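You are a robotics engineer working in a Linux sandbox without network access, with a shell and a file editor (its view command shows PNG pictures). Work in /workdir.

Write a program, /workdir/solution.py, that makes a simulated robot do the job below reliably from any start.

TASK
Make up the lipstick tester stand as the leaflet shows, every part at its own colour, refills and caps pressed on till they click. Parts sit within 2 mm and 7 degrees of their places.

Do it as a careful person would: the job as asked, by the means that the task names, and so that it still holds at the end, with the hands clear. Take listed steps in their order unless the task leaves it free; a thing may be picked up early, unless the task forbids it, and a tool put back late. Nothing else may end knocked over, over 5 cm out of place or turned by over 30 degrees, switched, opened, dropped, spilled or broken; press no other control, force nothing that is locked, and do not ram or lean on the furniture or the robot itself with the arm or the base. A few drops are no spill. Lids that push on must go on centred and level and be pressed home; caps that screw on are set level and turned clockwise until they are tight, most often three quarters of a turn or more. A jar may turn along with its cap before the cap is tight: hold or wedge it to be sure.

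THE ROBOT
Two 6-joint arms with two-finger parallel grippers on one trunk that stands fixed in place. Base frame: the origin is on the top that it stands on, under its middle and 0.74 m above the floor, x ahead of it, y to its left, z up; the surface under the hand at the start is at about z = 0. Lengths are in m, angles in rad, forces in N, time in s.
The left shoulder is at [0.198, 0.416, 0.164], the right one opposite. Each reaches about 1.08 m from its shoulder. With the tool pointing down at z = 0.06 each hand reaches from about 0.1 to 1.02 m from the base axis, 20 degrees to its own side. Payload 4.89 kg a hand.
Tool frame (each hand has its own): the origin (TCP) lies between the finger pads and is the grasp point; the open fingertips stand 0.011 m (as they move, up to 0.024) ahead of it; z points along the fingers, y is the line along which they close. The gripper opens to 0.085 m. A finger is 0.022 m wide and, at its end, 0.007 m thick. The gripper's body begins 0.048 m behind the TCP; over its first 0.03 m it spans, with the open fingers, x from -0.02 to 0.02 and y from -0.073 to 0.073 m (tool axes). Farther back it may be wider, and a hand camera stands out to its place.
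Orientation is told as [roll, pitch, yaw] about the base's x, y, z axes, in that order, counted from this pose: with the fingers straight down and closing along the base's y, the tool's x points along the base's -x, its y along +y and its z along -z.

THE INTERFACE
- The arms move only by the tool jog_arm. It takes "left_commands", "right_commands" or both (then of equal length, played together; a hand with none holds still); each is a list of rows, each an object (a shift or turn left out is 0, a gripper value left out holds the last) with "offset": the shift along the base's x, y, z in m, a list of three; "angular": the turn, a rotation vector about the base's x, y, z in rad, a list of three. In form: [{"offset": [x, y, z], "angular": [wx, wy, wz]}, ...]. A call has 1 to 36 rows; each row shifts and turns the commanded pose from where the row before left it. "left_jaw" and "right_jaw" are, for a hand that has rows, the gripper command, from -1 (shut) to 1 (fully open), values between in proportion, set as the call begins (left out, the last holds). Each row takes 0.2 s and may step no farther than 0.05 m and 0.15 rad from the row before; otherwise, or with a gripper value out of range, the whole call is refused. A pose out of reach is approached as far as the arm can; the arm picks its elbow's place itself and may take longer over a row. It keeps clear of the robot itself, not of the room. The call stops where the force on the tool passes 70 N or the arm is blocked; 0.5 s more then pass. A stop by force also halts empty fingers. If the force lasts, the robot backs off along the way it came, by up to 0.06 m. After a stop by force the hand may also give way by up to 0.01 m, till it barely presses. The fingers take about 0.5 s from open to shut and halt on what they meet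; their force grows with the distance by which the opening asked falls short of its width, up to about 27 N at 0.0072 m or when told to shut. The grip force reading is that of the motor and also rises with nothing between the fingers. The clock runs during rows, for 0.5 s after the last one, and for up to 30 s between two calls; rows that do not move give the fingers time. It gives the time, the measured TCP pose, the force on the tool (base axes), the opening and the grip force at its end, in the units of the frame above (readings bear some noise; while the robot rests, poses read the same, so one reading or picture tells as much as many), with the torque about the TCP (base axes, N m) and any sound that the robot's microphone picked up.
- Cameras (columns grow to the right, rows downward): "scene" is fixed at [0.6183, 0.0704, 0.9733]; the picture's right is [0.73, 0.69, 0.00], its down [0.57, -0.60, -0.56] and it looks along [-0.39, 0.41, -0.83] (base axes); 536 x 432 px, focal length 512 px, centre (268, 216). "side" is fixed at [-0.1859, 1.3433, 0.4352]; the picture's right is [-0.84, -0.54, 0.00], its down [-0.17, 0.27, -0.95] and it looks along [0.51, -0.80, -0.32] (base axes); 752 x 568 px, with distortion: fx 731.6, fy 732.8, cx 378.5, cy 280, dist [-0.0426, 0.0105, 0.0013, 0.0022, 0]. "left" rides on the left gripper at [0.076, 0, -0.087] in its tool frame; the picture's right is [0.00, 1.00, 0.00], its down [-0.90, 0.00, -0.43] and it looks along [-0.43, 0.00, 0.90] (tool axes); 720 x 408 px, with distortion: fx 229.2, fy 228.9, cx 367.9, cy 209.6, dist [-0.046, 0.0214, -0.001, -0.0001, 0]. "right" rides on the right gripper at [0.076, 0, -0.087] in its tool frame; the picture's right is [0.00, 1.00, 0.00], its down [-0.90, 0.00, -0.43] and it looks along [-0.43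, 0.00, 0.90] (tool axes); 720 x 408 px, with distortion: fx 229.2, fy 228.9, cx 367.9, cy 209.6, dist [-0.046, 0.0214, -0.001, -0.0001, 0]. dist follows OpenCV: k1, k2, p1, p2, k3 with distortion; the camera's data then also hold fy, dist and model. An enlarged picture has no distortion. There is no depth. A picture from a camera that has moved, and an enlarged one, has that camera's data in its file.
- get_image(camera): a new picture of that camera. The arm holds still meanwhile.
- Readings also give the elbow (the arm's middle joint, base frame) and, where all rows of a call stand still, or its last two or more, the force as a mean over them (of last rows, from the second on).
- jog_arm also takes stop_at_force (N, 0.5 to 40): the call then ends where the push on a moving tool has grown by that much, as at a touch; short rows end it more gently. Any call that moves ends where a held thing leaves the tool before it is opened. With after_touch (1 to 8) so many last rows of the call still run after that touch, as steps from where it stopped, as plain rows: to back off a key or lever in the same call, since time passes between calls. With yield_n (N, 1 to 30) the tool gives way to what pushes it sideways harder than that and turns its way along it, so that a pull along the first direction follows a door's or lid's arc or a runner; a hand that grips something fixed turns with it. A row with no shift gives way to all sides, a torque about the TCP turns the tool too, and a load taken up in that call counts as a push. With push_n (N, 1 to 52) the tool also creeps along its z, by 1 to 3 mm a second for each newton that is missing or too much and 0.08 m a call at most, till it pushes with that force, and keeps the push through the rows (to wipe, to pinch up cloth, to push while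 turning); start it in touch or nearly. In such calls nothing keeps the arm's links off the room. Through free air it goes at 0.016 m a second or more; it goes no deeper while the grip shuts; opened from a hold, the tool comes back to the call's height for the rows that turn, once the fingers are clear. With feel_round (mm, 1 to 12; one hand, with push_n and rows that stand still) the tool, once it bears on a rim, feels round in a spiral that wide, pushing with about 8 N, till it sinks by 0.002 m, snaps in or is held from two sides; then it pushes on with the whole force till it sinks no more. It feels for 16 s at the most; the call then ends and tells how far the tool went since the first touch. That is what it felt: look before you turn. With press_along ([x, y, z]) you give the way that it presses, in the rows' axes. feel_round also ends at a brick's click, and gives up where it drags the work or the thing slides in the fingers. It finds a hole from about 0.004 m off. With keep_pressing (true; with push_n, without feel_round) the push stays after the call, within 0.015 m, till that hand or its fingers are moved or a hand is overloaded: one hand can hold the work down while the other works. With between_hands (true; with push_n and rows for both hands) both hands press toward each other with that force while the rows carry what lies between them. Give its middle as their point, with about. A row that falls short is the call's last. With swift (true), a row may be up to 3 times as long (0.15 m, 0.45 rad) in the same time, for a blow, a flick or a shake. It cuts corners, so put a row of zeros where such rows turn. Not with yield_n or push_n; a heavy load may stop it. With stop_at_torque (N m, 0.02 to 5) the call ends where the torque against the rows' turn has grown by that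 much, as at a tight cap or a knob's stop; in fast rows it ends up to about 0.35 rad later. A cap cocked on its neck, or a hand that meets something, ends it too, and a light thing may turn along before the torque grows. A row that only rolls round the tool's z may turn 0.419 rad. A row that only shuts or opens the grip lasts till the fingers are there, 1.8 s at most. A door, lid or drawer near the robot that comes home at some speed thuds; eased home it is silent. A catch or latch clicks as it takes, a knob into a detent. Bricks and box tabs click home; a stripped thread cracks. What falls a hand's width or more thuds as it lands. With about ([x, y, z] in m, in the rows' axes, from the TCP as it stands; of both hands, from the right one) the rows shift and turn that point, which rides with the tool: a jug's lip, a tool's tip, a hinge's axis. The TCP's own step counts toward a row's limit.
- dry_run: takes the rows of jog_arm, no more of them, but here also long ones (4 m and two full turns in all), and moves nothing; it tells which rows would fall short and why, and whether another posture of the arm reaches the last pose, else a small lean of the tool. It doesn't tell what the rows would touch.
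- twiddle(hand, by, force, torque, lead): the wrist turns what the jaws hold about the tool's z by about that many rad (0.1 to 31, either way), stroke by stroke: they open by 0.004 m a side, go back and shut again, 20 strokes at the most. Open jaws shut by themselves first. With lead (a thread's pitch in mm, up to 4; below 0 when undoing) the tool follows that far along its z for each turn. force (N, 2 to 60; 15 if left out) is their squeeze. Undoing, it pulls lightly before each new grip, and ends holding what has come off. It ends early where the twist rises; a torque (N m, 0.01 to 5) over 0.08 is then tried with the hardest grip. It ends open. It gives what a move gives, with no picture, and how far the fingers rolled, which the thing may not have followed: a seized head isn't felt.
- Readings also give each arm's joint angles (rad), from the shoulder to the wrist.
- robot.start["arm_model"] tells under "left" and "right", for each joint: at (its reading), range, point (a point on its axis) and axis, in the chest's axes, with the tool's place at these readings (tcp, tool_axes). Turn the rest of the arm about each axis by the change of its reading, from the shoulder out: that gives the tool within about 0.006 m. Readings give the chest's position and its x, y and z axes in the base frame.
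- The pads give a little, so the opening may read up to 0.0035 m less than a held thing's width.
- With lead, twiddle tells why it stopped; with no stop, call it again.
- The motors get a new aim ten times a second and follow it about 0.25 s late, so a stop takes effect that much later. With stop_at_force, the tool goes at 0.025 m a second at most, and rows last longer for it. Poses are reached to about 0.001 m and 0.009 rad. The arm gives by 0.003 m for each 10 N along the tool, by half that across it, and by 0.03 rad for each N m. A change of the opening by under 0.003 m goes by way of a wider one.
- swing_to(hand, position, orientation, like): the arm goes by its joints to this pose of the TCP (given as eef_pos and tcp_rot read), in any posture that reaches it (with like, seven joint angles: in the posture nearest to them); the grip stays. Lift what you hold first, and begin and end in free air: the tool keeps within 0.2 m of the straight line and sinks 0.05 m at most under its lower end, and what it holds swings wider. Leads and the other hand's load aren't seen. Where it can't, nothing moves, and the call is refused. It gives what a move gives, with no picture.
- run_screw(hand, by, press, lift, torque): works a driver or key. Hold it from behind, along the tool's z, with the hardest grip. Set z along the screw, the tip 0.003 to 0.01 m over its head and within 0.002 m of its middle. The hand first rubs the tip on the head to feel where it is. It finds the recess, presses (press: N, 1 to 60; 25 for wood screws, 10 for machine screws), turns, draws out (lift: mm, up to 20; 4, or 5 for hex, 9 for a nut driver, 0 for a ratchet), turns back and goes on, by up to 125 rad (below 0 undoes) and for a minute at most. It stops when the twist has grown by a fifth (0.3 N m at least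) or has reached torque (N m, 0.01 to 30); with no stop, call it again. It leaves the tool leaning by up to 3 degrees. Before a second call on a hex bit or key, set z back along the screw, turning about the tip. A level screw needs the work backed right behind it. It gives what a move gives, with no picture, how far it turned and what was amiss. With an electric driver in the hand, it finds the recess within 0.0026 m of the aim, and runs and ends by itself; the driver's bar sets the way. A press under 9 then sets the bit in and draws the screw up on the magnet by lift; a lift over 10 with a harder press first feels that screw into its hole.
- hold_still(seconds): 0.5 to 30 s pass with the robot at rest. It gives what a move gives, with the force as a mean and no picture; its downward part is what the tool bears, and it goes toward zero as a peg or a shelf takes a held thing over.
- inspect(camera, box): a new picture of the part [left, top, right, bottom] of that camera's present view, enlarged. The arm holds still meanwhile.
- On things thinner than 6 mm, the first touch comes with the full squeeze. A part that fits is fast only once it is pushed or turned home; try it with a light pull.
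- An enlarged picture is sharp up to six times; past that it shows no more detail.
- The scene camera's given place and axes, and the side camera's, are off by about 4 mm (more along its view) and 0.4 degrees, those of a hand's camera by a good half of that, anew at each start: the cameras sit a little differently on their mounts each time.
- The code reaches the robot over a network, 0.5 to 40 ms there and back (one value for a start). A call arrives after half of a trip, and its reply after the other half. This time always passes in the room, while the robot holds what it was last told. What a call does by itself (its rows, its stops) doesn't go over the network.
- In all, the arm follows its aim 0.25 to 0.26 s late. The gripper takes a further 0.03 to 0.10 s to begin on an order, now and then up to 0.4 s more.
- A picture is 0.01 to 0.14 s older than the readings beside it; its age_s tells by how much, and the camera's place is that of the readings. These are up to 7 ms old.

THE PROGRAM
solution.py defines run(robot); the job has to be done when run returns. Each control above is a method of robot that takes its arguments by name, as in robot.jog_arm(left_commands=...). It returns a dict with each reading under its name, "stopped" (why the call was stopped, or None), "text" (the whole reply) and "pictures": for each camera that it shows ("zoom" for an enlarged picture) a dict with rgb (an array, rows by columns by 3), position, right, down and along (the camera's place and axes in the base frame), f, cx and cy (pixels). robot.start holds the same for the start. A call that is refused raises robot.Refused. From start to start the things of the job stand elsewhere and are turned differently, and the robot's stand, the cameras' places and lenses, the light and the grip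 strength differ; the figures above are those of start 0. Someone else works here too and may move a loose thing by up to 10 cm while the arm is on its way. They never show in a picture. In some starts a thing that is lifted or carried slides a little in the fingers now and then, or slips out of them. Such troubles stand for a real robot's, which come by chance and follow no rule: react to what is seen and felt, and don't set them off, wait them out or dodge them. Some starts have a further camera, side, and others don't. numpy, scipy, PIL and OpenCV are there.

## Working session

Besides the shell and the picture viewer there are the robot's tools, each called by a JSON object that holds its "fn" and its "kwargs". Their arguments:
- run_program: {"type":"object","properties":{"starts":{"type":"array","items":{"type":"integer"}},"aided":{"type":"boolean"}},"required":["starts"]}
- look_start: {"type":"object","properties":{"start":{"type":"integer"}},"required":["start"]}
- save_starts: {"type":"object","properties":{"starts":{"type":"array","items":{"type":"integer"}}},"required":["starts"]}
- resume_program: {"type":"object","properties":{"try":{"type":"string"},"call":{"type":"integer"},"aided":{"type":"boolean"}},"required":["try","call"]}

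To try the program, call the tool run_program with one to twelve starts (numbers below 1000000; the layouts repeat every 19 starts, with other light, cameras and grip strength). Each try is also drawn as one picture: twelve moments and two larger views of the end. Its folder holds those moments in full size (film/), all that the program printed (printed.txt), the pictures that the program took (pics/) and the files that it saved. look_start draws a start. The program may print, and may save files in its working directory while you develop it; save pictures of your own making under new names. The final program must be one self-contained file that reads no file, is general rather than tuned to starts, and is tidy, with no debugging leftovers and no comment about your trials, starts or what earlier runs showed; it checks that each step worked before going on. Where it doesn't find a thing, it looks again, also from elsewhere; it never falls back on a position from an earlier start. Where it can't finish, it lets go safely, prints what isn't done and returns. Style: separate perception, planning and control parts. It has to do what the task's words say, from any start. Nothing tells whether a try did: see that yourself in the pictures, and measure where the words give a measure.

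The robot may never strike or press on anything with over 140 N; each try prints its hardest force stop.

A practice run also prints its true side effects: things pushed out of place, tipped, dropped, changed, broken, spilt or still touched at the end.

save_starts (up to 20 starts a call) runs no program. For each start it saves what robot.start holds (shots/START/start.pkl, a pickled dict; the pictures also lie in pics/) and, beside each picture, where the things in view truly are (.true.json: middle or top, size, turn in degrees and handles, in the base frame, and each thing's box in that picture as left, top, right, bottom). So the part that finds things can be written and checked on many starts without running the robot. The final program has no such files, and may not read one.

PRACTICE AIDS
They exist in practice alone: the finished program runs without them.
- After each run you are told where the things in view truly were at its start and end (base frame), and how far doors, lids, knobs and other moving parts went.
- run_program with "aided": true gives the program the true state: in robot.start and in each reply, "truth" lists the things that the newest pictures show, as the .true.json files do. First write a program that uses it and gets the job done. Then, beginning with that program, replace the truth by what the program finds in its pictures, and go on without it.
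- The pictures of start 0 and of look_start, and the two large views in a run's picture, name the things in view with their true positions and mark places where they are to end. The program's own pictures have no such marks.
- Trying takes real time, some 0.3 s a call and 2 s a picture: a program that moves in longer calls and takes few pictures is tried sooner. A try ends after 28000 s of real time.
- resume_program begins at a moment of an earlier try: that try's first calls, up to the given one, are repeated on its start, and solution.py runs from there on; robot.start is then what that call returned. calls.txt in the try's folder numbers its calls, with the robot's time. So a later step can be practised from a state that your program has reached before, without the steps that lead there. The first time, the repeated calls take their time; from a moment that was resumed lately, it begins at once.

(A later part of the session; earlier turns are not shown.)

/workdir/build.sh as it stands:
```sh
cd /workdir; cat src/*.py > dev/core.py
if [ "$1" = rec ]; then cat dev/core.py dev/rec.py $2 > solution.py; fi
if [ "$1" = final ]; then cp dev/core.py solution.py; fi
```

```bash
cd /workdir && cat src/d_fine.py src/e_map.py
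```

```text
class Edges:
    """Points on the visible edges of a thing in one view, each with the place where the picture has that edge."""

    def __init__(self, thing, view, reach, others=()):
        self.view = view
        eye = carry(np.linalg.inv(thing.pose), view.eye[None])[0]
        points, ways, inward, paints = [], [], [], []
        for solid in OUTLINES[thing.kind]:
            for start, end, into in solid.edges(eye):
                count = int(np.clip(norm(end - start) / 0.0015, 1, 24))
                for share in (np.arange(count) + 1) / (count + 1):
                    points.append(start + share * (end - start))
                    ways.append(unit(end - start))
                    inward.append(into)
                    paints.append((solid.side or solid.ends).replace("colour", thing.colour))
        points, ways, inward, paints = map(np.array, (points, ways, inward, paints))
        places = carry(thing.pose, points)
        pixels = view.project(places)
        keep = ((pixels > 4) & (pixels < view.size - 5)).all(1) & ~view.behind_hand(places) & (places[:, 2] > -0.003)
        for solid in SHAPES[thing.kind] if thing.kind == "refill" else ():
            keep &= ~solid.hides(eye, points, -0.0002)
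        for other in others:
            keep &= ~other.hides(view.eye, places, 0.001)
        if thing.kind == "refill":
            keep &= points[:, 2] < 0.054
        self.points, self.paints, pixels, places = points[keep], paints[keep], pixels[keep], places[keep]
        way, into = (view.project(places + 1e-4 * v[keep] @ axes(thing.pose).T) - pixels for v in (ways, inward))
        self.normals = unit(way)[:, ::-1] * (1, -1)
        self.normals *= np.where(dot(self.normals, into) > 0, -1, 1)[:, None]
        self.scale = view.scale(thing.middle)
        self.search(pixels, unit(way), norm(into) > 0, max(reach * self.scale, 1.5))

    def search(self, pixels, ways, sided, reach):
        """Looks along each normal for the strongest step that has the right paint on its inner side."""
        steps = np.arange(-np.ceil(reach) - 3, np.ceil(reach) + 3.1, 0.5)
        line = pixels[:, None] + steps[:, None] * self.normals[:, None]

        def along_normals(name):
            strips = [cv2.remap(self.view[name], np.float32(line + side * ways[:, None]), None, cv2.INTER_LINEAR,
                                borderMode=cv2.BORDER_REPLICATE) for side in (-1.5, 0, 1.5)] if len(line) else [line[..., 0]]
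            return np.mean(strips, 0)
        slope = ndimage.gaussian_filter1d(np.atleast_3d(along_normals("balanced")), 1.5, axis=1, order=1)
        strength = 2 * norm(slope)
        liking = np.ones_like(strength)
        for paint in set(self.paints[sided]) & {*COLOURS, "any", "pale"}:
            rows = sided & (self.paints == paint)
            cover = along_normals(paint)[rows]
            liking[rows, 5:-5] = 0.1 + np.clip(cover[:, :-10] - cover[:, 10:], 0, 1)
        peaks = (strength >= np.roll(strength, 1, 1)) & (strength >= np.roll(strength, -1, 1)) & (abs(steps) <= reach)
        merit = peaks * np.sqrt(strength) * liking * np.exp(-(steps / reach) ** 2)
        rows, best = np.arange(len(pixels)), np.clip(merit.argmax(1), 1, len(steps) - 2)
        before, here, after = (strength[rows, best + k] for k in (-1, 0, 1))
        offsets = steps[best] + 0.25 * np.clip((after - before) / np.maximum(2 * here - before - after, 1e-6), -1, 1)
        self.targets = pixels + offsets[:, None] * self.normals
        self.trust = np.where(np.isin(self.paints, ("gold", "clear")), 0.4, 1.0)
        self.weights = self.trust * ramp(here, 0.008, 0.03) * np.minimum(liking[rows, best] + 0.1, 1) * (merit[rows, best] > 0)

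    def errors(self, pose):
        """Distances from the thing's edges at this pose to those found, in units of their likely error."""
        return dot(self.view.project(carry(pose, self.points)) - self.targets, self.normals) / (0.3 + 0.00012 * self.scale)


def solve(errors, weights, count, priors):
    """Robust least squares for a few unknowns near zero, each held loosely by its prior spread."""
    x = np.zeros(count)
    base = errors(x)
    slope = np.array([errors(0.1 * step) - base for step in np.eye(count)]) / 0.1
    for softness in (6, 4, 2.5, 1.5, 1.5, 1.5):
        w = weights / (1 + ((base + x @ slope) / softness) ** 2)
        x = -np.linalg.solve((slope * w) @ slope.T + np.diag(np.broadcast_to(priors, count) ** -2.0), (slope * w) @ base)
    return x


def fit_edges(thing, views, free, others=(), reaches=(0.002, 0.0012, 0.0007)):
    """Moves a thing until its edges lie on those in the views; its score is the share of them that do."""
    for reach in reaches:
        found = [Edges(thing, view, reach, others) for view in views]
        moves = freedoms(thing, free) if isinstance(free, str) else free

        def errors(x):
            return np.concatenate([edges.errors(nudged(thing, x @ moves)) for edges in found])
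        weights = np.concatenate([edges.weights for edges in found])
        step = solve(errors, weights, len(moves), 2.0)
        score = (weights * (abs(errors(step)) < 2)).sum() / (sum(edges.trust.sum() for edges in found) + 3)
        thing = replace(thing, pose=nudged(thing, step @ moves), score=float(score))
    return thing


def calibrate(camera, stand, views, others=()):
    """Finds the camera's true seat on the hand from views of the stand at rest; gives the stand's pose too."""
    for reach in (0.005, 0.003, 0.002, 0.001, 0.001):
        found = [Edges(stand, view, reach, others) for view in views]
        moves, offset, twist = freedoms(stand, "xyw"), camera.offset, camera.twist

        def errors(x):
            camera.offset, camera.twist = offset + 0.001 * x[3:6], twist + 0.002 * x[6:]
            pose = nudged(stand, x[:3] @ moves)
            seat = np.r_[(camera.offset - camera.told) / 0.002, camera.twist / 0.004]
            return np.concatenate([edges.errors(pose) for edges in found] + [seat])
        step = solve(errors, np.concatenate([edges.weights for edges in found] + [np.full(6, 8.0)]), 9, 10.0)
        errors(step)
        stand = replace(stand, pose=nudged(stand, step[:3] @ moves))
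    return stand


def find_rack(views):
    """The white rack for refills, if there is one."""
    sight = sum(TABLE_GRID.warp(v, v["open"], HEIGHT["rack"]) for v in views)
    white = np.float32(sum(TABLE_GRID.warp(v, v["pale"] * v["open"], HEIGHT["rack"]) for v in views) / np.maximum(sight, 2))
    spot = cv2.blur(white, (25, 25)) - 1.5 * cv2.blur(white, (61, 61))
    peaks = np.argwhere((spot == ndimage.maximum_filter(spot, 31)) & (spot > 0.15))
    racks = []
    for peak in sorted(peaks, key=lambda p: -spot[tuple(p)])[:3]:
        centre = TABLE_GRID.point(*peak)
        near = best_views(views, centre)
        for yaw in np.radians([0, 30, 60]) if near else ():
            rack = fit_shape(Thing("rack", "", standing(centre, yaw)), near, "xyw", (0.008, 0.008, 0.005, 0.004, 0.002, 0.002, 0.0))
            racks.append(fit_edges(rack, near[:3], "xyw", reaches=(0.005, 0.003, 0.002)))
    return max((rack for rack in racks if rack.score > 0.35), key=lambda rack: rack.score, default=None)


def floors(point, supports):
    """The heights at which a thing may rest at this place."""
    found = [0.0]
    for support in supports:
        beyond = (abs(carry(np.linalg.inv(support.pose), point[None])[0, :2]) - SHAPES[support.kind][0].ring[0, :2]).max()
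        found += [HEIGHT[support.kind]] * int(beyond < 0) + [RACK_FLOOR] * int(support.kind == "rack" and beyond < 0.015)
    return found


def settled(part, eye, supports):
    """The part moved along the line of sight until it rests on the nearest surface."""
    lowest = part.corners[:, 2].min()
    drop = min((floor - lowest for floor in floors(part.middle, supports)), key=abs)
    sight = part.middle - eye
    return replace(part, pose=shifted(part.pose, sight * drop / sight[2])) if abs(drop) < 0.008 else part


def bore_contrast(case, views):
    """How much darker the middle of a case's mouth is than its corners, in the views that face it."""
    middle, corners = (carry(case.pose, ring + 0.0355 * Z) for ring in (circle(0.0035, 8), square(0.0088, 0.0088)))
    facing = [v for v in views if unit(v.eye - case.middle) @ case.pose[:3, 2] > 0.35]
    return np.mean([1 - np.median(v.sample("light", middle)) / max(np.median(v.sample("light", corners)), 0.05) for v in facing] or [0])


def body_way(point, views, paint, reach, tilts, floor):
    """The direction from a part's foot to its coloured end, read from the paint of its body, and how sure that is."""
    tilts, headings = np.meshgrid(np.radians(tilts), np.radians(np.arange(0, 360, 12)))
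    ways = (np.sin(tilts)[..., None] * heading(headings) + np.cos(tilts)[..., None] * Z).reshape(-1, 3)
    share = np.mean([v.sample(paint, point - ways[:, None] * np.linspace(0.014, reach, 6)[:, None]).mean(1) for v in views], 0)
    share *= point[2] - reach * ways[:, 2] > floor - 0.003
    return ways[share.argmax()], share.max()


def guesses(colour, point, views, floor):
    """The parts that a spot of colour may belong to."""
    foot, height = point * (1, 1, 0) + floor * Z, point[2] - floor
    found = []
    if 0.008 < height < 0.036:
        found += [Thing("case", colour, standing(foot, yaw)) for yaw in np.radians([0, 30, 60])]
    if 0.003 < height < 0.02:
        found += [Thing("case", colour, along(foot + 0.011 * Z - 0.018 * way, way)) for way in heading(np.radians([0, 45, 90, 135]))]
    if 0.034 < height < 0.06:
        found.append(Thing("cap", colour, standing(foot)))
    if -0.004 < height < 0.022:
        way, share = body_way(point, views, "grey", 0.04, [90], floor)
        found += [Thing("cap", colour, along(foot + 0.0105 * Z - 0.045 * way, way))] * int(share > 0.3)
    way, share = body_way(point, views, "gold", 0.046, [0, 20, 45, 65, 80, 95], floor)
    return found + [Thing("refill", colour, along(point - 0.05 * way, way))] * int(share > 0.25)


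def posture(part):
    """The freedoms that a loose part has in the way that it stands or lies."""
    if part.kind == "refill" and (part.tilt > 1e-6 or origin(part.pose)[2] > 0.004):
        return "xyzt"
    return "xy" if part.kind in ("cap", "refill") and part.tilt < 0.1 else "xyw"


def turned_over(part):
    return replace(part, pose=part.pose @ frame(HEIGHT[part.kind] * Z, DOWN))


def recognise(guess, views, supports):
    """Fits a guess to the views and scores it by its colours and by its edges."""
    part = fit_shape(guess, views, "xyzt" if guess.kind == "refill" else posture(guess))
    if part.score < 0.2:
        return part
    shape_score = part.score
    if part.kind == "refill" and part.tilt < 0.35:
        floor = min(floors(part.middle, supports), key=lambda floor: abs(floor - origin(part.pose)[2]))
        part = replace(part, pose=standing(part.middle * (1, 1, 0) + floor * Z))
    part = fit_edges(part, views[:3], posture(part), reaches=(0.003, 0.002))
    if part.kind == "refill":
        part = settled(part, views[0].eye, supports)
    score = (shape_score + part.score) / 2
    if part.kind == "case":
        part = max(part, turned_over(part), key=lambda case: bore_contrast(case, views) - 0.08 * (case.tilt > 3))
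        score *= 0.4 + 0.6 * ramp(bore_contrast(part, views), 0.15, 0.45)
    return replace(part, score=float(score) * (1 if part.tilt < 0.3 or part.kind == "refill" else 0.8))


def find_parts(views, fixtures, supports):
    """All loose cases, refills and caps that the views show, best match first."""
    parts = []
    for colour in COLOURS:
        for point, seen_in in colour_spots(views, colour):
            if any(thing.contains(point, 0.004) for thing in fixtures):
                continue
            near, nearest = seen_in[:5], best_views(views, point, 4)
            if max(COLOURS, key=lambda name: sum(v.sample(name, point + circle(0.002, 6)).sum() for v in nearest)) != colour:
                continue
            for floor in set(floors(point, supports)) - {RACK_FLOOR}:
                for guess in guesses(colour, point, near, floor):
                    if floor or guess.kind == "refill" or max(Window(v, guess).table_round(guess) for v in near) > 0.3:
                        parts.append(recognise(guess, near, supports))
    kept = []
    for part in sorted(parts, key=lambda p: -p.score):
        if part.score > 0.25 and all(segment_distance(part.middle, *other.ends) > 0.016 for other in kept):
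            kept.append(part)
    return kept


LEVELS = np.array([0.004, 0.015, 0.026, 0.04, 0.055, 0.07, 0.085, 0.1, 0.115])
TALL_SLOPE = 2.0


def disc(radius):
    return cv2.getStructuringElement(cv2.MORPH_ELLIPSE, (2 * int(round(radius / TABLE_GRID.cell)) + 1,) * 2)


def footprint(points):
    """The cells of the table that lie under the hull of some points."""
    mask = np.zeros(TABLE_GRID.shape, np.uint8)
    cv2.fillConvexPoly(mask, np.int32(np.round(16 * cv2.convexHull(np.float32(TABLE_GRID.cells(points))))), 1, shift=4)
    return mask > 0


class Clutter:
    """How high things that are no part of the job may stand, carved out from where views show bare table."""

    def __init__(self, bases):
        self.bases = bases
        self.bare, self.sight = np.zeros((2, len(LEVELS)) + TABLE_GRID.shape, np.float32)

    def add(self, view, known):
        bare = np.uint8(view["table"] > 0.4)
        for thing in known:
            if view.faces(thing.corners):
                grown = thing.corners + 0.005 * unit(thing.corners - thing.middle)
                cv2.fillConvexPoly(bare, cv2.convexHull(np.int32(view.project(grown))), 1)
        bare = np.float32(cv2.erode(bare, np.ones((3, 3), np.uint8))) * view["open"]
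        for k, level in enumerate(LEVELS):
            self.bare[k] += TABLE_GRID.warp(view, bare, level)
            self.sight[k] += TABLE_GRID.warp(view, view["open"], level)

    def maps(self, holder):
        """The heights, and the mask of free table."""
        free = self.bare > np.clip(0.3 * self.sight, 0.6, 2.6)
        free[:3] &= np.logical_and.accumulate(free[3::-1])[:0:-1]
        labels, _ = ndimage.label(cv2.morphologyEx(np.uint8(free[0]), cv2.MORPH_OPEN, disc(0.012)))
        table = labels == 1 + np.bincount(labels.ravel(), minlength=2)[1:].argmax()
        within = footprint(np.array([TABLE_GRID.point(*cell) for cell in np.argwhere(table)[::7]]))
        blocked = ~free[0] & (cv2.erode(np.uint8(within), disc(0.045)) > 0)
        for base in self.bases:
            blocked &= ~footprint(base + circle(0.11))
        if holder:
            blocked &= ~footprint(carry(holder.pose, square(0.086, 0.03)))
        blocked = cv2.morphologyEx(np.uint8(blocked), cv2.MORPH_OPEN, np.ones((3, 3), np.uint8))
        inward = cv2.distanceTransform(np.uint8((blocked > 0) | ~cv2.dilate(np.uint8(table), disc(0.003)).astype(bool)), cv2.DIST_L2, 3) * TABLE_GRID.cell
        hull = np.where(free.any(0), LEVELS[free.argmax(0)], np.minimum(LEVELS[-1] + TALL_SLOPE * inward, 0.28))
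        return cv2.dilate(np.float32(hull * blocked), disc(0.003)), table


@dataclass
class Scene:
    """All that is known of the table: the stand with the parts seated in it, the loose parts and the clutter."""
    stand: Thing
    colours: list
    clutter: np.ndarray
    table: np.ndarray
    views: list
    rack: Thing = None
    holder: Thing = None
    loose: dict = field(default_factory=dict)
    seated: set = field(default_factory=set)
    decoys: list = field(default_factory=list)

    def seat(self, kind, colour):
        """A part as it stands when it is home."""
        x, y = (0, SLOT_Y) if kind == "sign" else (slot_x(self.colours.index(colour)), WELL_Y)
        return Thing(kind, colour, self.stand.pose @ frame((x, y, SEAT[kind])))

    def fixtures(self):
        return [self.stand] + [self.seat(*key) for key in sorted(self.seated)]

    def supports(self):
        return [thing for thing in (self.stand, self.rack) if thing]

    def note(self, parts):
        """Takes in the loose parts that new views show, the best match of each sort."""
        for part in parts[::-1]:
            if part.key not in self.seated and all(norm(part.middle - place) > 0.02 for place in self.decoys):
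                self.loose[part.key] = part
                if part.kind == "sign":
                    self.holder = Thing("holder", "", shifted(part.pose, -SIGN_FOOT * Z))

    def things(self, but=None):
        """All known things but one part, and but the refill that this part would cover."""
        covered = ("refill", but[1]) if but and but[0] == "cap" else None
        things = self.fixtures() + list(self.loose.values()) + [self.rack, self.holder]
        return [thing for thing in things if thing and thing.key not in (but, covered)]

    def relief(self, but=None):
        """The height of what stands on each cell of the table."""
        heights = self.clutter.copy()
        for thing in self.things(but):
            for solid in SHAPES[thing.kind]:
                points = carry(thing.pose, solid.points)
                under = footprint(points)
                heights[under] = np.maximum(heights[under], points[:, 2].max())
        return heights


def survey_scene(views, stand, colours, bases):
    """Builds the scene from views of the whole table."""
    rack, sign = find_rack(views), find_sign(views)
    scene = Scene(stand, colours, None, None, views, rack)
    scene.note(find_parts(views, [stand], scene.supports()) + [sign] * bool(sign))
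    clutter = Clutter([base * (1, 1, 0) for base in bases])
    for view in views:
        clutter.add(view, [thing for thing in scene.things() if thing.kind not in ("sign", "holder")])
    scene.clutter, scene.table = clutter.maps(scene.holder)
    return scene


def locate_stand(views, scene):
    """The stand wherever it may be in these views, or None."""
    stand = find_stand(views, scene.colours)[0]
    if stand:
        others = replace(scene, stand=stand).fixtures()[1:]
        stand = fit_edges(stand, best_views(views, stand.middle, 3) or views, "xyw", others, (0.005, 0.003, 0.0015))
    return stand if stand and stand.score > 0.35 else None


def hiding(scene, thing):
    """The known things that may hide some of this one."""
    return [other for other in scene.things() if other.key != thing.key and norm(other.middle - thing.middle) < 0.16]


def see_loose(part, view, scene):
    """A loose part as one close view shows it; None if it is no longer there."""
    free = posture(part)
    rough = fit_shape(part, [view], free.replace("z", "").replace("t", ""))
    seen = fit_edges(rough, [view], free, hiding(scene, part))
    if "z" in free:
        seen = fit_edges(settled(seen, view.eye, scene.supports()), [view], "xyt", hiding(scene, part), (0.001, 0.0007))
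    return seen if seen.score > 0.25 and Window(view, seen).likeness(seen, False) > 0.35 else None


def see_held(part, view, sure):
    """A part in the fingers: it keeps its place along them and its lean, unless the view shows that it slid."""
    closing, axis = view.tool[:3, 1], part.pose[:3, 2]
    pivot = np.cross(closing, part.middle - origin(view.tool))
    moves = 0.001 * np.array([np.r_[np.cross(closing, axis), 0 * X], np.r_[closing, 0 * X], np.r_[axis, 0 * X], np.r_[pivot, closing] / 0.04])
    firm = fit_edges(part, [view], moves[:2])
    slid = max((fit_edges(start, [view], moves) for start in (firm, fit_shape(part, [view], moves))), key=lambda fit: fit.score)
    seen = firm if sure and firm.score > slid.score - 0.08 else slid
    return seen if seen.score > 0.25 else None


def see_stand(view, scene, held=None):
    """The stand as one close view shows it; None if it is no longer about where it was."""
    others = scene.fixtures()[1:] + [held] * bool(held)
    stand = fit_edges(scene.stand, [view], "xyw", others, (0.003, 0.0015, 0.0008))
    marks = swatch_middles(stand.pose)
    coloured = sum(view.sample(colour, marks[k:k + 1] + square(0.008, 0.004) @ axes(stand.pose).T).mean() for k, colour in enumerate(scene.colours))
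    return stand if stand.score > 0.45 and coloured > 1 else None


def see_seated(key, view, scene):
    """How far a part stands above its seat; None if the view does not show it there."""
    seat = scene.seat(*key)
    others = [other for other in scene.fixtures() if other.key != key and (other.kind == "case" or other.colour != seat.colour or other.kind == "stand")]
    fits = [fit_edges(replace(seat, pose=shifted(seat.pose, up * Z)), [view], "z", others) for up in (0, 0.004, 0.008, 0.013, 0.018)]
    best = max(fits, key=lambda fit: fit.score - 3 * abs(origin(fit.pose)[2] - SEAT[seat.kind]))
    return origin(best.pose)[2] - SEAT[seat.kind] if best.score > 0.2 else None
```

```bash
cd /workdir && cat src/f_plan.py dev/rec.py
```

```text
# ======================================================================================
# Planning
# ======================================================================================

GRIP_FROM = {"case": 0.018, "refill": 0.0235, "cap": 0.018, "sign": 0.074}
LYING_HEIGHT = {"case": 0.011, "refill": 0.0105, "cap": 0.0105}
LIKE_TURNS = {"case": 4, "refill": 24, "cap": 24, "sign": 2}
WIDE, AJAR = 0.018, 0.009
HOVER, SAFE_HEIGHT = 0.06, 0.115
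MARGINS = (0.0, 0.003, 0.006, 0.009, 0.015, 0.024)
FINGER_COST = np.array([np.inf, 8, 3, 1.2, 0.5, 0.1, 0])
BODY_COST = np.array([np.inf, 20, 8, 3, 1.5, 0.4, 0])
SET_DOWN_COST = 5.0


@functools.lru_cache(maxsize=64)
def hand_skin(opening):
    """Points on the fingers, and on the rest of the hand."""
    solids = hand_solids(opening)
    return (np.concatenate([s.skin(0.005) for s in solids if s.high > -0.025]),
            np.concatenate([s.skin(0.011) for s in solids if s.high <= -0.025]))


@dataclass(eq=False)
class Hold:
    """A way to hold a part: the tool's pose in its frame, and the opening on the way there."""
    pose: np.ndarray
    opening: float
    doubt: float
    turns: int
    fits: bool


def make_hold(kind, lean, bite=0.009, start=None, play=WIDE, askew=False):
    """The tool leans about its closing line; the pads begin at a height on the part and bite so far past its axis."""
    rotation = turn(np.radians(lean) * Y) @ DOWN
    height = (start or GRIP_FROM[kind]) - bite * rotation[2, 2] + PAD_HALF_WIDTH * abs(rotation[0, 2])
    pose = frame(height * Z + (bite - tip_reach(WIDTH[kind])) * rotation[:, 2], rotation)
    doubt = 200 * (0.009 - bite) + 200 * (WIDE - play) + 3 * askew + bool(start)
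    return Hold(pose, WIDTH[kind] * (1.4 if askew else 1) + play, doubt, 24 if askew else LIKE_TURNS[kind],
                not start and not askew and -30 <= lean <= 76)


def usual_holds(part):
    leans = (0, 10, -10, 20, -20, 30, -30, 40) + (() if part.kind == "sign" else (50, 60, 68, 75, -45, -55))
    bites = (0.009,) if part.tilt < 0.3 else (0.009, 0.006, 0.004, 0.0025, 0.001)
    return [make_hold(part.kind, lean, bite) for lean in leans for bite in bites]


def awkward_holds(part):
    """Holds for a part that is hard to get at; most are only good for moving it to a better place."""
    if part.kind == "sign":
        return []
    if part.tilt < 0.3:
        return [make_hold(part.kind, lean, bite, None, play, askew) for lean in (-45, -30, -15, 0, 15, 30, 40, 50, 60)
                for play in (WIDE, AJAR) for bite, askew in ((0.009, False), (0.005, False), (0.001, False), (0.009, True), (-0.004, False))
                if part.kind == "case" or (bite > 0.002 and not askew)]
    return [make_hold(part.kind, side * lean, bite, start, play) for side in (1, -1) for lean in range(44, 140, 8)
            for bite in (0.009, 0.006, 0.004, 0.0025, 0.001) for start in (None, 0.016, 0.010, 0.004) for play in (WIDE, AJAR)]


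def like_poses(part, count):
    """The poses that differ from a part's own by equal turns about its axis."""
    return part.pose @ standing(np.zeros(3), np.arange(count) * 2 * np.pi / count)


def backed(poses, distance):
    return poses @ frame(-distance * Z)


def rise(part):
    """How far a part has to go straight up to come free."""
    return 0.012 if part.corners[:, 2].min() < 0.003 else 0.03


def clamped(part, tool):
    """A part as the closing fingers leave it: midway between them and square to their pads."""
    inside = np.linalg.inv(tool) @ part.pose
    axis = unit(inside[:3, 2] * (1, 0, 1))
    squared = frame(carry(inside, HEIGHT[part.kind] / 2 * Z[None])[0] * (1, 0, 1) - HEIGHT[part.kind] / 2 * axis,
                    np.stack([np.cross(Y, axis), Y, axis], -1))
    return replace(part, pose=tool @ squared)


def nearest_like(goal, pose):
    """Of the poses that look the same as a goal, the one nearest to this pose."""
    spin = bearing((axes(goal.pose).T @ axes(pose))[:, 1]) - np.pi / 2
    spin -= wrap(spin, 2 * np.pi / LIKE_TURNS[goal.kind]) * (goal.kind in ("case", "sign"))
    return goal.pose @ standing(np.zeros(3), spin)


def load_points(part, tool):
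    """Points on a held part, in the tool's frame."""
    return carry(np.linalg.inv(tool) @ part.pose, np.concatenate([solid.skin(0.008) for solid in SHAPES[part.kind]]))


def survey_pose(base, reach, azimuth, height):
    """The tool pointing down, with the wide side of the picture along the arm."""
    return pointing_down(base * (1, 1, 0) + reach * heading(azimuth) + height * Z, azimuth - np.pi / 2)


class Planner:
    """Chooses grasps, places and routes that keep clear of the robot's body and of what stands on the table."""

    def __init__(self, arm, others, scene, part_key=None):
        self.arm, self.others, self.scene = arm, others, scene
        self.heights = scene.relief(part_key)
        self.grown = np.array([cv2.dilate(self.heights, disc(margin)) for margin in MARGINS + (0.045,)])

    def room(self, points, layers=slice(len(MARGINS))):
        """How many of the margins all points (in the last but one axis) keep."""
        cells = np.clip(np.int32(TABLE_GRID.cells(points) + 0.5), 0, np.array(TABLE_GRID.shape[::-1]) - 1)
        return (points[..., 2] > self.grown[layers][:, cells[..., 1], cells[..., 0]] + 0.0012).all(-1).sum(0)

    def cost(self, poses, opening, load=None):
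        """What each tool pose costs for being near to things; infinite where it is not allowed."""
        fingers, body = hand_skin(round(opening, 3))
        cost = np.full(len(poses), np.inf)
        index = np.flatnonzero(self.room(carry(poses, square(PAD_HALF_WIDTH, opening / 2) + tip_reach(opening) * Z), slice(1)))
        q = self.arm.joints(poses[index])
        gap = self.arm.clearance(np.nan_to_num(q, nan=9.0), opening, self.others)
        index, q, gap = (a[gap > 0.003] for a in (index, q, gap))
        wrist = np.concatenate([np.linspace(a, b, 5, axis=-2) - r * Z for a, b, r in self.arm.capsules(q)[6:9]], -2)
        fingers = fingers if load is None else np.concatenate([fingers, load])
        cost[index] = (2 * ramp(gap, 0.025, 0.007) + 8 * ramp(gap, 0.007, 0.003) + np.where(self.room(wrist, slice(-1, None)), 0, np.inf)
                       + FINGER_COST[self.room(carry(poses[index], fingers))] + BODY_COST[self.room(carry(poses[index], body))])
        return cost

    def worst(self, stages):
        """The greatest cost of each candidate over several stages, each given as poses and opening."""
        cost = np.zeros(len(stages[0][0]))
        for poses, opening in stages:
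            good = np.isfinite(cost)
            cost[good] = np.maximum(cost[good], self.cost(poses[good], opening))
        return cost

    def effort(self, poses, q):
        """A small cost for leaning the tool and for moving the joints far."""
        lean = np.arccos(np.clip(-poses[:, 2, 2], -1, 1))
        return lean + 0.5 * ramp(-poses[:, 2, 0], 0, 1) + 0.15 * np.nan_to_num(abs(self.arm.joints(poses) - q).max(-1))

    def picks(self, part, holds, q):
        """For each hold that can be had: its cost, the best tool pose for it, and the hold; the cheapest first."""
        found = []
        for opening, turns in sorted({(hold.opening, hold.turns) for hold in holds}):
            group = [hold for hold in holds if (hold.opening, hold.turns) == (opening, turns)]
            poses = (like_poses(part, turns) @ np.array([hold.pose for hold in group])[:, None]).reshape(-1, 4, 4)
            cost = self.worst([(poses, WIDTH[part.kind]), (poses, opening), (shifted(poses, rise(part) * Z), WIDTH[part.kind])]
                              + [(backed(poses, HOVER * share), opening) for share in (0.3, 0.6, 1)]) + self.effort(poses, q)
            found += [(costs.min() + hold.doubt, options[costs.argmin()], hold) for hold, costs, options
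                      in zip(group, cost.reshape(-1, turns), poses.reshape(-1, turns, 4, 4)) if np.isfinite(costs.min())]
        return sorted(found, key=lambda pick: pick[0])

    def lowering(self, poses, kind, lift, q):
        """The cost of lowering a held part to each of these tool poses, letting go and rising again."""
        return self.worst([(shifted(poses, lift * share * Z), WIDTH[kind] + AJAR) for share in (0, 0.3, 0.6, 1)]) + self.effort(poses, q)

    def fitting(self, part, hold, q):
        """The cost of pressing a held part home, and the best pose of the part for that."""
        goals = like_poses(self.scene.seat(*part.key), LIKE_TURNS[part.kind])
        cost = self.lowering(goals @ hold, part.kind, SAFE_HEIGHT - SEAT[part.kind], q)
        marks = carry(np.linalg.inv(shifted(goals @ hold, 0.03 * Z)), swatch_middles(self.scene.stand.pose)).reshape(-1, 3)
        hidden = np.any([solid.hides(CAMERA_EYE, marks, 0.005) for solid in hand_solids(WIDTH[part.kind])[1:]], 0)
        cost += 0.3 * hidden.reshape(-1, 4).sum(1)
        return cost.min(), goals[cost.argmin()]

    def free_spots(self, near, count=3):
        """Places on the table with room all round, within easy reach, the nearest first."""
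        room = cv2.distanceTransform(np.uint8(self.scene.table & (self.heights == 0)), cv2.DIST_L2, 5) * TABLE_GRID.cell
        cells = np.argwhere(room[::4, ::4] > 0.03) * 4
        points = np.c_[TABLE_GRID.low + TABLE_GRID.cell * cells[:, ::-1], np.zeros(len(cells))]
        reach = norm((points - self.arm.base)[:, :2])
        cost = norm(points - near) + 12 * np.maximum(0.08 - room[tuple(cells.T)], 0) + 5 * np.maximum(abs(reach - 0.36) - 0.1, 0)
        spots = []
        for point in points[np.argsort(cost)[:400]]:
            if len(spots) < count and all(norm(point - spot) > 0.05 for spot in spots):
                spots.append(point)
        return spots

    def setting_down(self, part, hold, q):
        """The cost of putting a held part on a free spot, standing or else lying, and its pose there."""
        spots = np.array(self.free_spots(part.middle)).reshape(-1, 1, 3)
        yaws = np.radians(np.arange(0, 360, 15))
        upright = standing(spots, yaws).reshape(-1, 4, 4)
        level = turn(np.pi / 2 * Y) @ turn(np.multiply.outer(np.arange(4) * np.pi / 2, Z))
        lying = (standing(spots + LYING_HEIGHT[part.kind] * Z, yaws)[:, :, None]
                 @ frame(-HEIGHT[part.kind] / 2 * X, level)).reshape(-1, 4, 4)
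        goals = np.concatenate([upright, lying])
        outward = dot(goals[:, :3, 2], unit((origin(goals) - self.arm.base) * (1, 1, 0)))
        cost = self.lowering(goals @ hold, part.kind, 0.04, q) + np.where(goals[:, 2, 2] > 0.5, 0, 5 - 1.5 * outward)
        return (cost.min(), goals[cost.argmin()]) if len(goals) else (np.inf, None)

    def transfer(self, part, q):
        """The best way to take a part: the tool's pose, the hold, and whether it can go home in that hold."""
        least, best = np.inf, None
        for holds in (usual_holds, awkward_holds):
            if least > SET_DOWN_COST + 3:
                picks = self.picks(part, holds(part), q)
                for cost, pose, hold in picks:
                    if hold.fits and cost < least:
                        cost += self.fitting(part, hold.pose, self.arm.joints(pose))[0]
                        if cost < least:
                            least, best = cost, (pose, hold, True)
                for cost, pose, hold in picks[:8] if part.kind != "sign" else ():
                    if cost + SET_DOWN_COST < least:
                        cost += SET_DOWN_COST + self.setting_down(part, hold.pose, self.arm.joints(pose))[0]
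                        if cost < least:
                            least, best = cost, (pose, hold, False)
        return least, best

    def climbs(self, pose, height, opening, load):
        """The free way from a pose up to where the hand and its load pass over everything, and its cost."""
        points = np.concatenate(hand_skin(round(opening, 3)) + (() if load is None else (load,)))
        up = max(0.0, height - carry(pose, points)[:, 2].min())
        out = unit((origin(pose) - self.arm.base) * (1, 1, 0))
        ways = [between(pose, shifted(pose, up * Z + far * out), 8) for far in (0, 0.03, 0.06, 0.1, 0.15, -0.04, -0.08)]
        ways += [between(pose, backed(pose, far), 8) for far in (0.06, 0.12) if far * -pose[2, 2] >= up]
        costs = [self.cost(way[1:], opening, load).mean() + 2 * norm(origin(way[-1]) - origin(pose)) for way in ways]
        return ways[np.argmin(costs)], min(costs)

    def route(self, start, goal, opening, load=None):
        """Legs of tool poses from start to goal: straight if it is near, else up, across by the joints and down."""
        direct = between(start, goal, 8)
        if norm(origin(goal) - origin(start)) < 0.07 and norm(rotvec(axes(goal) @ axes(start).T)) < 0.5:
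            if np.isfinite(self.cost(direct[1:], opening, load)).all():
                return [direct]
        best = (np.inf, None)
        for height in (SAFE_HEIGHT + 0.015, 0.18, 0.24, 0.30):
            (up, first), (down, last) = (self.climbs(pose, height, opening, load) for pose in (start, goal))
            if not np.isfinite(first + last):
                continue
            ends = self.arm.joints(np.array([up[-1], down[-1]]))
            for stops in self.detours(ends, height):
                across = self.arm.links(np.concatenate([np.linspace(a, b, int(abs(b - a).max() / 0.05) + 2)[1:]
                                                        for a, b in zip(stops, stops[1:])]))["pose"]
                cost = self.cost(across, opening, load).max() + 0.3 * len(stops) + 5 * height
                best = min(best, (cost, [up, across, between(down[-1], goal, 8)]), key=lambda b: b[0])
                if best[0] < 3.5:
                    return best[1]
        return best[1]

    def detours(self, ends, height):
        """Joint postures to pass through: none, then ones with the tool upright at an easy reach."""
        yield ends
        for reach in (0.32, 0.42):
            easy = self.arm.joints(pointing_down(self.arm.base * (1, 1, 0) + reach * X + (height + 0.07) * Z, 0.0))
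            first, last = (np.r_[end[0], easy[1:5], end[5]] for end in ends)
            yield ends[0], (first + last) / 2, ends[1]
            yield ends[0], first, last, ends[1]

    def viewpoints(self, point, opening, q, count, height, load=None):
        """Tool poses from which the camera looks down on a point from different sides."""
        yaws, aside = (a.ravel() for a in np.meshgrid(np.radians(np.arange(0, 360, 20)), (0.0, 0.06, 0.12, 0.18)))
        out = unit((point - self.arm.base) * (1, 1, 0))
        poses = pointing_down(point * (1, 1, 0) + height * Z + aside[:, None] * out + 0.02 * heading(yaws), yaws)
        eyes = carry(poses, CAMERA_EYE[None])[:, 0]
        sight = np.einsum("nji,nj->ni", axes(poses), unit(point - eyes))
        cost = self.cost(poses, opening, load) + self.effort(poses, q) + 10 * aside + 12 * ramp(-sight[:, 0], 0.45, 0.65)
        chosen = []
        while len(chosen) < count and np.isfinite(cost.min()):
            chosen.append(poses[cost.argmin()])
            cost = cost + 6 * ramp(norm(eyes - eyes[cost.argmin()]), 0.15, 0.0)
        return chosen


# ---- practice recorder
import pickle, time as _time, traceback
LOG, CALLS, TRUTH, EVENTS = [], [], {}, []
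def _tn(t): return {'case':'%s lipstick case','cap':'%s-topped cap','refill':'%s lipstick refill','sign':'%scream header sign','stand':'%sblack tester stand'}[t.kind]%t.colour
def _f(v, k=1000, d=1): return '(' + ' '.join(('%.' + str(d) + 'f') % (k * x) for x in v) + ')'
def _log(*a, loud=False):
    line = '#%d %.0fs ' % (len(CALLS), CALLS[-1][2]['time'] if CALLS and 'time' in CALLS[-1][2] else 0) + ' '.join(map(str, a)); LOG.append(line)
    if loud: print(line)
class _Rec:
    def __init__(self, robot): self.robot, self.start, self.Refused = robot, robot.start, robot.Refused
    def __getattr__(self, name):
        def call(**k):
            r = getattr(self.robot, name)(**k); s = dict(r)
            s['pictures'] = {c: dict(p, rgb=cv2.imencode('.jpg', p['rgb'], [cv2.IMWRITE_JPEG_QUALITY, 98, cv2.IMWRITE_JPEG_SAMPLING_FACTOR, cv2.IMWRITE_JPEG_SAMPLING_FACTOR_444])[1]) for c, p in (r.get('pictures') or {}).items()}
            CALLS.append((name, k, s))
            for t in r.get('truth', []) or []: TRUTH[t['name']] = t
            if name == 'jog_arm' and (r['stopped'] or r.get('heard') or 'stop_at_force' in k or 'push_n' in k):
                _log('  jog', {a: b for a, b in k.items() if 'commands' not in a}, _f(r['left_eef_pos']), 'F', _f(r['left_force'], 1), 'w%.1f' % (1e3 * r['left_gripper_width']), r.get('heard') or '', (r['stopped'] or '')[:70], [x for x in r if ' ' in x and 'joint' not in x and 'chest' not in x] or '')
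            return r
        return call
def _err(t):
    T = TRUTH.get(_tn(t))
    return 'err ' + _f(t.middle - T['centre']) + ' tilt %.0f/%d' % (np.degrees(t.tilt), T['tilt']) if T else ''
def _watch(name, show):
    fn = globals()[name]
    def w(*a, **k):
        r = fn(*a, **k); _log(' ', name, show(r, *a))
        views = [x for x in a if isinstance(x, View)]
        EVENTS.append((name, len(CALLS), [replace(x, views=None, clutter=None, table=None, loose=dict(x.loose), seated=set(x.seated)) if isinstance(x, Scene) else None if isinstance(x, View) else x for x in a],
                       r, (views[0].tool, views[0].opening, dict(vars(views[0].camera))), dict(TRUTH)))
        return r
    globals()[name] = w
def _d(r, t): return 'None' if r is None else '%s s%.2f d%s a%s %s' % (r.name, r.score, _f(r.middle - t.middle), _f(rotvec(axes(r.pose) @ axes(t.pose).T), 57.3), _err(r))
_watch('see_loose', lambda r, p, *a: _d(r, p)); _watch('see_held', lambda r, p, *a: _d(r, p)); _watch('see_stand', lambda r, v, s, *a: _d(r, s.stand))
_watch('see_seated', lambda r, k, *a: '%s %s' % (k, r if r is None else round(1e3 * r, 1)))
def _method(cls, name, show=None, loud=False):
    fn = getattr(cls, name)
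    def w(self, *a, **k):
        if not show: _log(name, [x for x in a if isinstance(x, tuple)] or '', loud=loud)
        r = fn(self, *a, **k)
        if show: _log(' ', name, show(self, r, *a))
        return r
    setattr(cls, name, w)
for n in ('take', 'fit', 'press_home', 'let_go'): _method(Job, n)
for n in ('set_down', 'search', 'find_stand_again'): _method(Job, n, loud=True)
_method(Planner, 'transfer', lambda s, r, p, q: 'c%.1f' % r[0] + (' lean %.0f doubt %.1f direct %s' % (np.degrees(np.arccos(min(1, -r[1][1].pose[2, 2]))) * np.sign(r[1][1].pose[2, 0]), r[1][1].doubt, r[1][2]) if r[1] else ''))
_method(Job, 'first_survey', lambda s, r: 'cam %s %s | ' % (_f(s.hand.camera.offset - s.hand.camera.told), _f(s.hand.camera.twist)) + '; '.join('%s %.2f %s' % (p.name, p.score, _err(p)) for p in s.scene.loose.values()))
def _tinit(self, *a): Exception.__init__(self, *a); _log('TROUBLE', *a, loud=True)
Trouble.__init__ = _tinit
_run = run
def run(robot):
    t0 = _time.process_time()
    try: _run(_Rec(robot))
    except Exception: print(traceback.format_exc()[-900:])
    finally:
        _log('end cpu %.0f' % (_time.process_time() - t0), loud=True); open('log.txt', 'w').write('\n'.join(LOG) + '\n')
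        def plain(x):
            if isinstance(x, (Thing, Scene)): return (type(x).__name__, {k: plain(v) for k, v in vars(x).items()})
            if isinstance(x, dict): return {k: plain(v) for k, v in x.items()}
            return type(x)(plain(v) for v in x) if isinstance(x, (list, tuple)) else x
        pickle.dump(dict(calls=CALLS, events=plain(EVENTS), start=dict(robot.start)), open('rec.pkl', 'wb'))
```

```bash
cd /workdir && sh build.sh rec && python -c "import solution"
```

```text
(no output)
```

{"fn": "run_program", "kwargs": {"starts": [2,9,11], "aided": true}}

```text
start 2: the program ran to its end; ended at 732 s after 454 calls; force stops 3, the hardest at 86 N; side effects: none; picture: runs/011_start2/film.png
truly, at the start (base frame, m): black tester stand middle [0.2, 0.66, 0.013], turned 49.0 degrees; red lipstick case middle [0.343, 0.789, 0.018], turned -35.0 degrees; orange lipstick case middle [0.336, 0.611, 0.018], turned -157.0 degrees; pink lipstick case middle [0.34, 0.896, 0.018], turned 80.0 degrees; purple lipstick case middle [0.252, 0.799, 0.018], turned -28.0 degrees; cream header sign middle [0.406, 0.318, 0.055], turned -88.0 degrees; red-topped cap middle [0.403, 0.76, 0.024], turned 116.0 degrees; orange lipstick refill middle [0.259, 0.352, 0.031], turned 114.0 degrees; orange-topped cap middle [0.367, 0.718, 0.024], turned 100.0 degrees; pink lipstick refill middle [0.262, 0.186, 0.031], turned 94.0 degrees; pink-topped cap middle [0.47, 0.636, 0.024], turned 172.0 degrees; purple lipstick refill middle [0.326, 0.383, 0.031], turned 151.0 degrees; purple-topped cap middle [0.417, 0.685, 0.024], turned 170.0 degrees; spray pump middle [0.355, 0.08, 0.057], turned -90.0 degrees; pump holder middle [0.355, 0.08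, 0.041], turned -90.0 degrees; neroli flask middle [0.245, 0.125, 0.041], turned -76.0 degrees
truly, at the end (base frame, m): black tester stand middle [0.2, 0.66, 0.013], turned 49.0 degrees; red lipstick case middle [0.164, 0.6, 0.03], turned -131.0 degrees; orange lipstick case middle [0.194, 0.635, 0.03], turned -131.0 degrees; pink lipstick case middle [0.224, 0.669, 0.03], turned -41.0 degrees; purple lipstick case middle [0.254, 0.704, 0.03], turned -41.0 degrees; cream header sign middle [0.173, 0.684, 0.069], turned -131.0 degrees; red lipstick refill middle [0.164, 0.6, 0.059], turned 98.0 degrees; red-topped cap middle [0.164, 0.6, 0.074], turned -46.0 degrees; orange lipstick refill middle [0.194, 0.635, 0.059], turned -137.0 degrees; orange-topped cap middle [0.194, 0.635, 0.074], turned -167.0 degrees; pink lipstick refill middle [0.224, 0.669, 0.059], turned 98.0 degrees; pink-topped cap middle [0.224, 0.669, 0.074], turned 41.0 degrees; purple lipstick refill middle [0.254, 0.704, 0.059], turned -160.0 degrees; purple-topped cap middle [0.254, 0.704, 0.074], turned 174.0 degrees; leaflet middle [0.633, 0.541, 0.133], turned -89.0 degrees
#330 0s TROUBLE the part is not home
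#331 537s search [('sign', '')]
#369 0s TROUBLE a part is not to be seen
#370 592s search [('sign', '')]
#408 0s TROUBLE a part is not to be seen
#409 656s search [('sign', '')]
#447 0s TROUBLE there is no way to take the part
#448 720s search [('sign', '')]
#449 726s TROUBLE the arm did not get where it was sent
#450 726s search [('sign', '')]
#451 728s TROUBLE the arm did not get where it was sent
#452 730s search [('sign', '')]
#453 731s TROUBLE the arm did not get where it was sent
Not done: sign
#454 732s end cpu 28

start 9: the program ran to its end; ended at 40 s after 32 calls; force stops 1, the hardest at 70 N; side effects: none; picture: runs/011_start9/film.png
truly, at the start (base frame, m): black tester stand middle [0.278, 0.521, 0.013], turned -178.0 degrees; red lipstick case middle [0.111, 0.655, 0.018], turned -138.0 degrees; orange lipstick case middle [0.443, 0.672, 0.018], turned 91.0 degrees; pink lipstick case middle [0.234, 0.724, 0.018], turned 41.0 degrees; purple lipstick case middle [0.368, 0.824, 0.018], turned -16.0 degrees; cream header sign middle [0.367, 0.316, 0.055], turned -90.0 degrees; red lipstick refill middle [0.151, 0.26, 0.031], turned -61.0 degrees; red-topped cap middle [0.288, 0.868, 0.024], turned -108.0 degrees; orange lipstick refill middle [0.243, 0.409, 0.031], turned 128.0 degrees; orange-topped cap middle [0.404, 0.87, 0.024], turned -138.0 degrees; pink lipstick refill middle [0.278, 0.253, 0.039], turned -103.0 degrees; pink-topped cap middle [0.338, 0.632, 0.024], turned 176.0 degrees; purple lipstick refill middle [0.294, 0.396, 0.031], turned -165.0 degrees; purple-topped cap middle [0.285, 0.7, 0.024], turned -151.0 degrees; leaflet middle [0.639, 0.025, 0.133], turned -90.0 degrees; spray pump middle [0.355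, 0.13, 0.057], turned -90.0 degrees
truly, at the end (base frame, m): black tester stand middle [0.278, 0.521, 0.013], turned -178.0 degrees; red lipstick case middle [0.111, 0.655, 0.018], turned -138.0 degrees; orange lipstick case middle [0.443, 0.672, 0.018], turned 91.0 degrees; pink lipstick case middle [0.234, 0.724, 0.018], turned 41.0 degrees; purple lipstick case middle [0.368, 0.824, 0.018], turned -16.0 degrees; cream header sign middle [0.367, 0.316, 0.055], turned -90.0 degrees; red lipstick refill middle [0.151, 0.26, 0.031], turned -61.0 degrees; red-topped cap middle [0.288, 0.868, 0.024], turned -108.0 degrees; orange lipstick refill middle [0.243, 0.409, 0.031], turned 128.0 degrees; orange-topped cap middle [0.404, 0.87, 0.024], turned -138.0 degrees; pink lipstick refill middle [0.278, 0.253, 0.039], turned -103.0 degrees; pink-topped cap middle [0.338, 0.632, 0.024], turned 176.0 degrees; purple lipstick refill middle [0.294, 0.396, 0.031], turned -165.0 degrees; purple-topped cap middle [0.285, 0.7, 0.024], turned -151.0 degrees; leaflet middle [0.593, 0.583, 0.133], turned -91.0 degrees; leaflet middle [0.639, 0.025, 0.133], turned -90.0 degrees
#32 40s TROUBLE the arm did not get where it was sent
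Stopped: the arm did not get where it was sent
Not done: red case, orange case, pink case, purple case, red refill, orange refill, pink refill, purple refill, red cap, orange cap, pink cap, purple cap, sign
#32 40s end cpu 6

start 11: the program ran to its end; ended at 39 s after 32 calls; force stops 1, the hardest at 70 N; side effects: none; picture: runs/011_start11/film.png
truly, at the start (base frame, m): black tester stand middle [0.254, 0.664, 0.013], turned 109.0 degrees; red lipstick case middle [0.393, 0.678, 0.018], turned -98.0 degrees; orange lipstick case middle [0.135, 0.574, 0.018], turned -136.0 degrees; pink lipstick case middle [0.449, 0.701, 0.018], turned 105.0 degrees; purple lipstick case middle [0.302, 0.492, 0.018], turned -44.0 degrees; cream header sign middle [0.462, 0.314, 0.055], turned -87.0 degrees; red lipstick refill middle [0.171, 0.239, 0.031], turned -154.0 degrees; red-topped cap middle [0.5, 0.873, 0.024], turned 125.0 degrees; orange lipstick refill middle [0.376, 0.52, 0.031], turned 57.0 degrees; orange-topped cap middle [0.328, 0.826, 0.024], turned -25.0 degrees; pink lipstick refill middle [0.301, 0.204, 0.031], turned 38.0 degrees; pink-topped cap middle [0.257, 0.856, 0.024], turned -74.0 degrees; purple lipstick refill middle [0.284, 0.344, 0.039], turned -90.0 degrees; purple-topped cap middle [0.373, 0.806, 0.024], turned -162.0 degrees; spray pump middle [0.355, 0.13, 0.057], turned -90.0 degrees; leaflet middle [0.639, 0.025, 0.133], turned -90.0 degrees
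truly, at the end (base frame, m): black tester stand middle [0.254, 0.664, 0.013], turned 109.0 degrees; red lipstick case middle [0.393, 0.678, 0.018], turned -98.0 degrees; orange lipstick case middle [0.135, 0.574, 0.018], turned -136.0 degrees; pink lipstick case middle [0.449, 0.701, 0.018], turned 105.0 degrees; purple lipstick case middle [0.302, 0.492, 0.018], turned -44.0 degrees; cream header sign middle [0.462, 0.314, 0.055], turned -87.0 degrees; red lipstick refill middle [0.171, 0.239, 0.031], turned -154.0 degrees; red-topped cap middle [0.5, 0.873, 0.024], turned 125.0 degrees; orange lipstick refill middle [0.376, 0.52, 0.031], turned 57.0 degrees; orange-topped cap middle [0.328, 0.826, 0.024], turned -25.0 degrees; pink lipstick refill middle [0.301, 0.204, 0.031], turned 38.0 degrees; pink-topped cap middle [0.257, 0.856, 0.024], turned -74.0 degrees; purple lipstick refill middle [0.284, 0.344, 0.039], turned -90.0 degrees; purple-topped cap middle [0.373, 0.806, 0.024], turned -162.0 degrees; slotted sign holder middle [0.462, 0.314, 0.009], turned -87.0 degrees; leaflet middle [0.617, 0.617, 0.133], turned -90.0 degrees
#32 39s TROUBLE the arm did not get where it was sent
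Stopped: the arm did not get where it was sent
Not done: red case, orange case, pink case, purple case, red refill, orange refill, pink refill, purple refill, red cap, orange cap, pink cap, purple cap, sign
#32 39s end cpu 5
```

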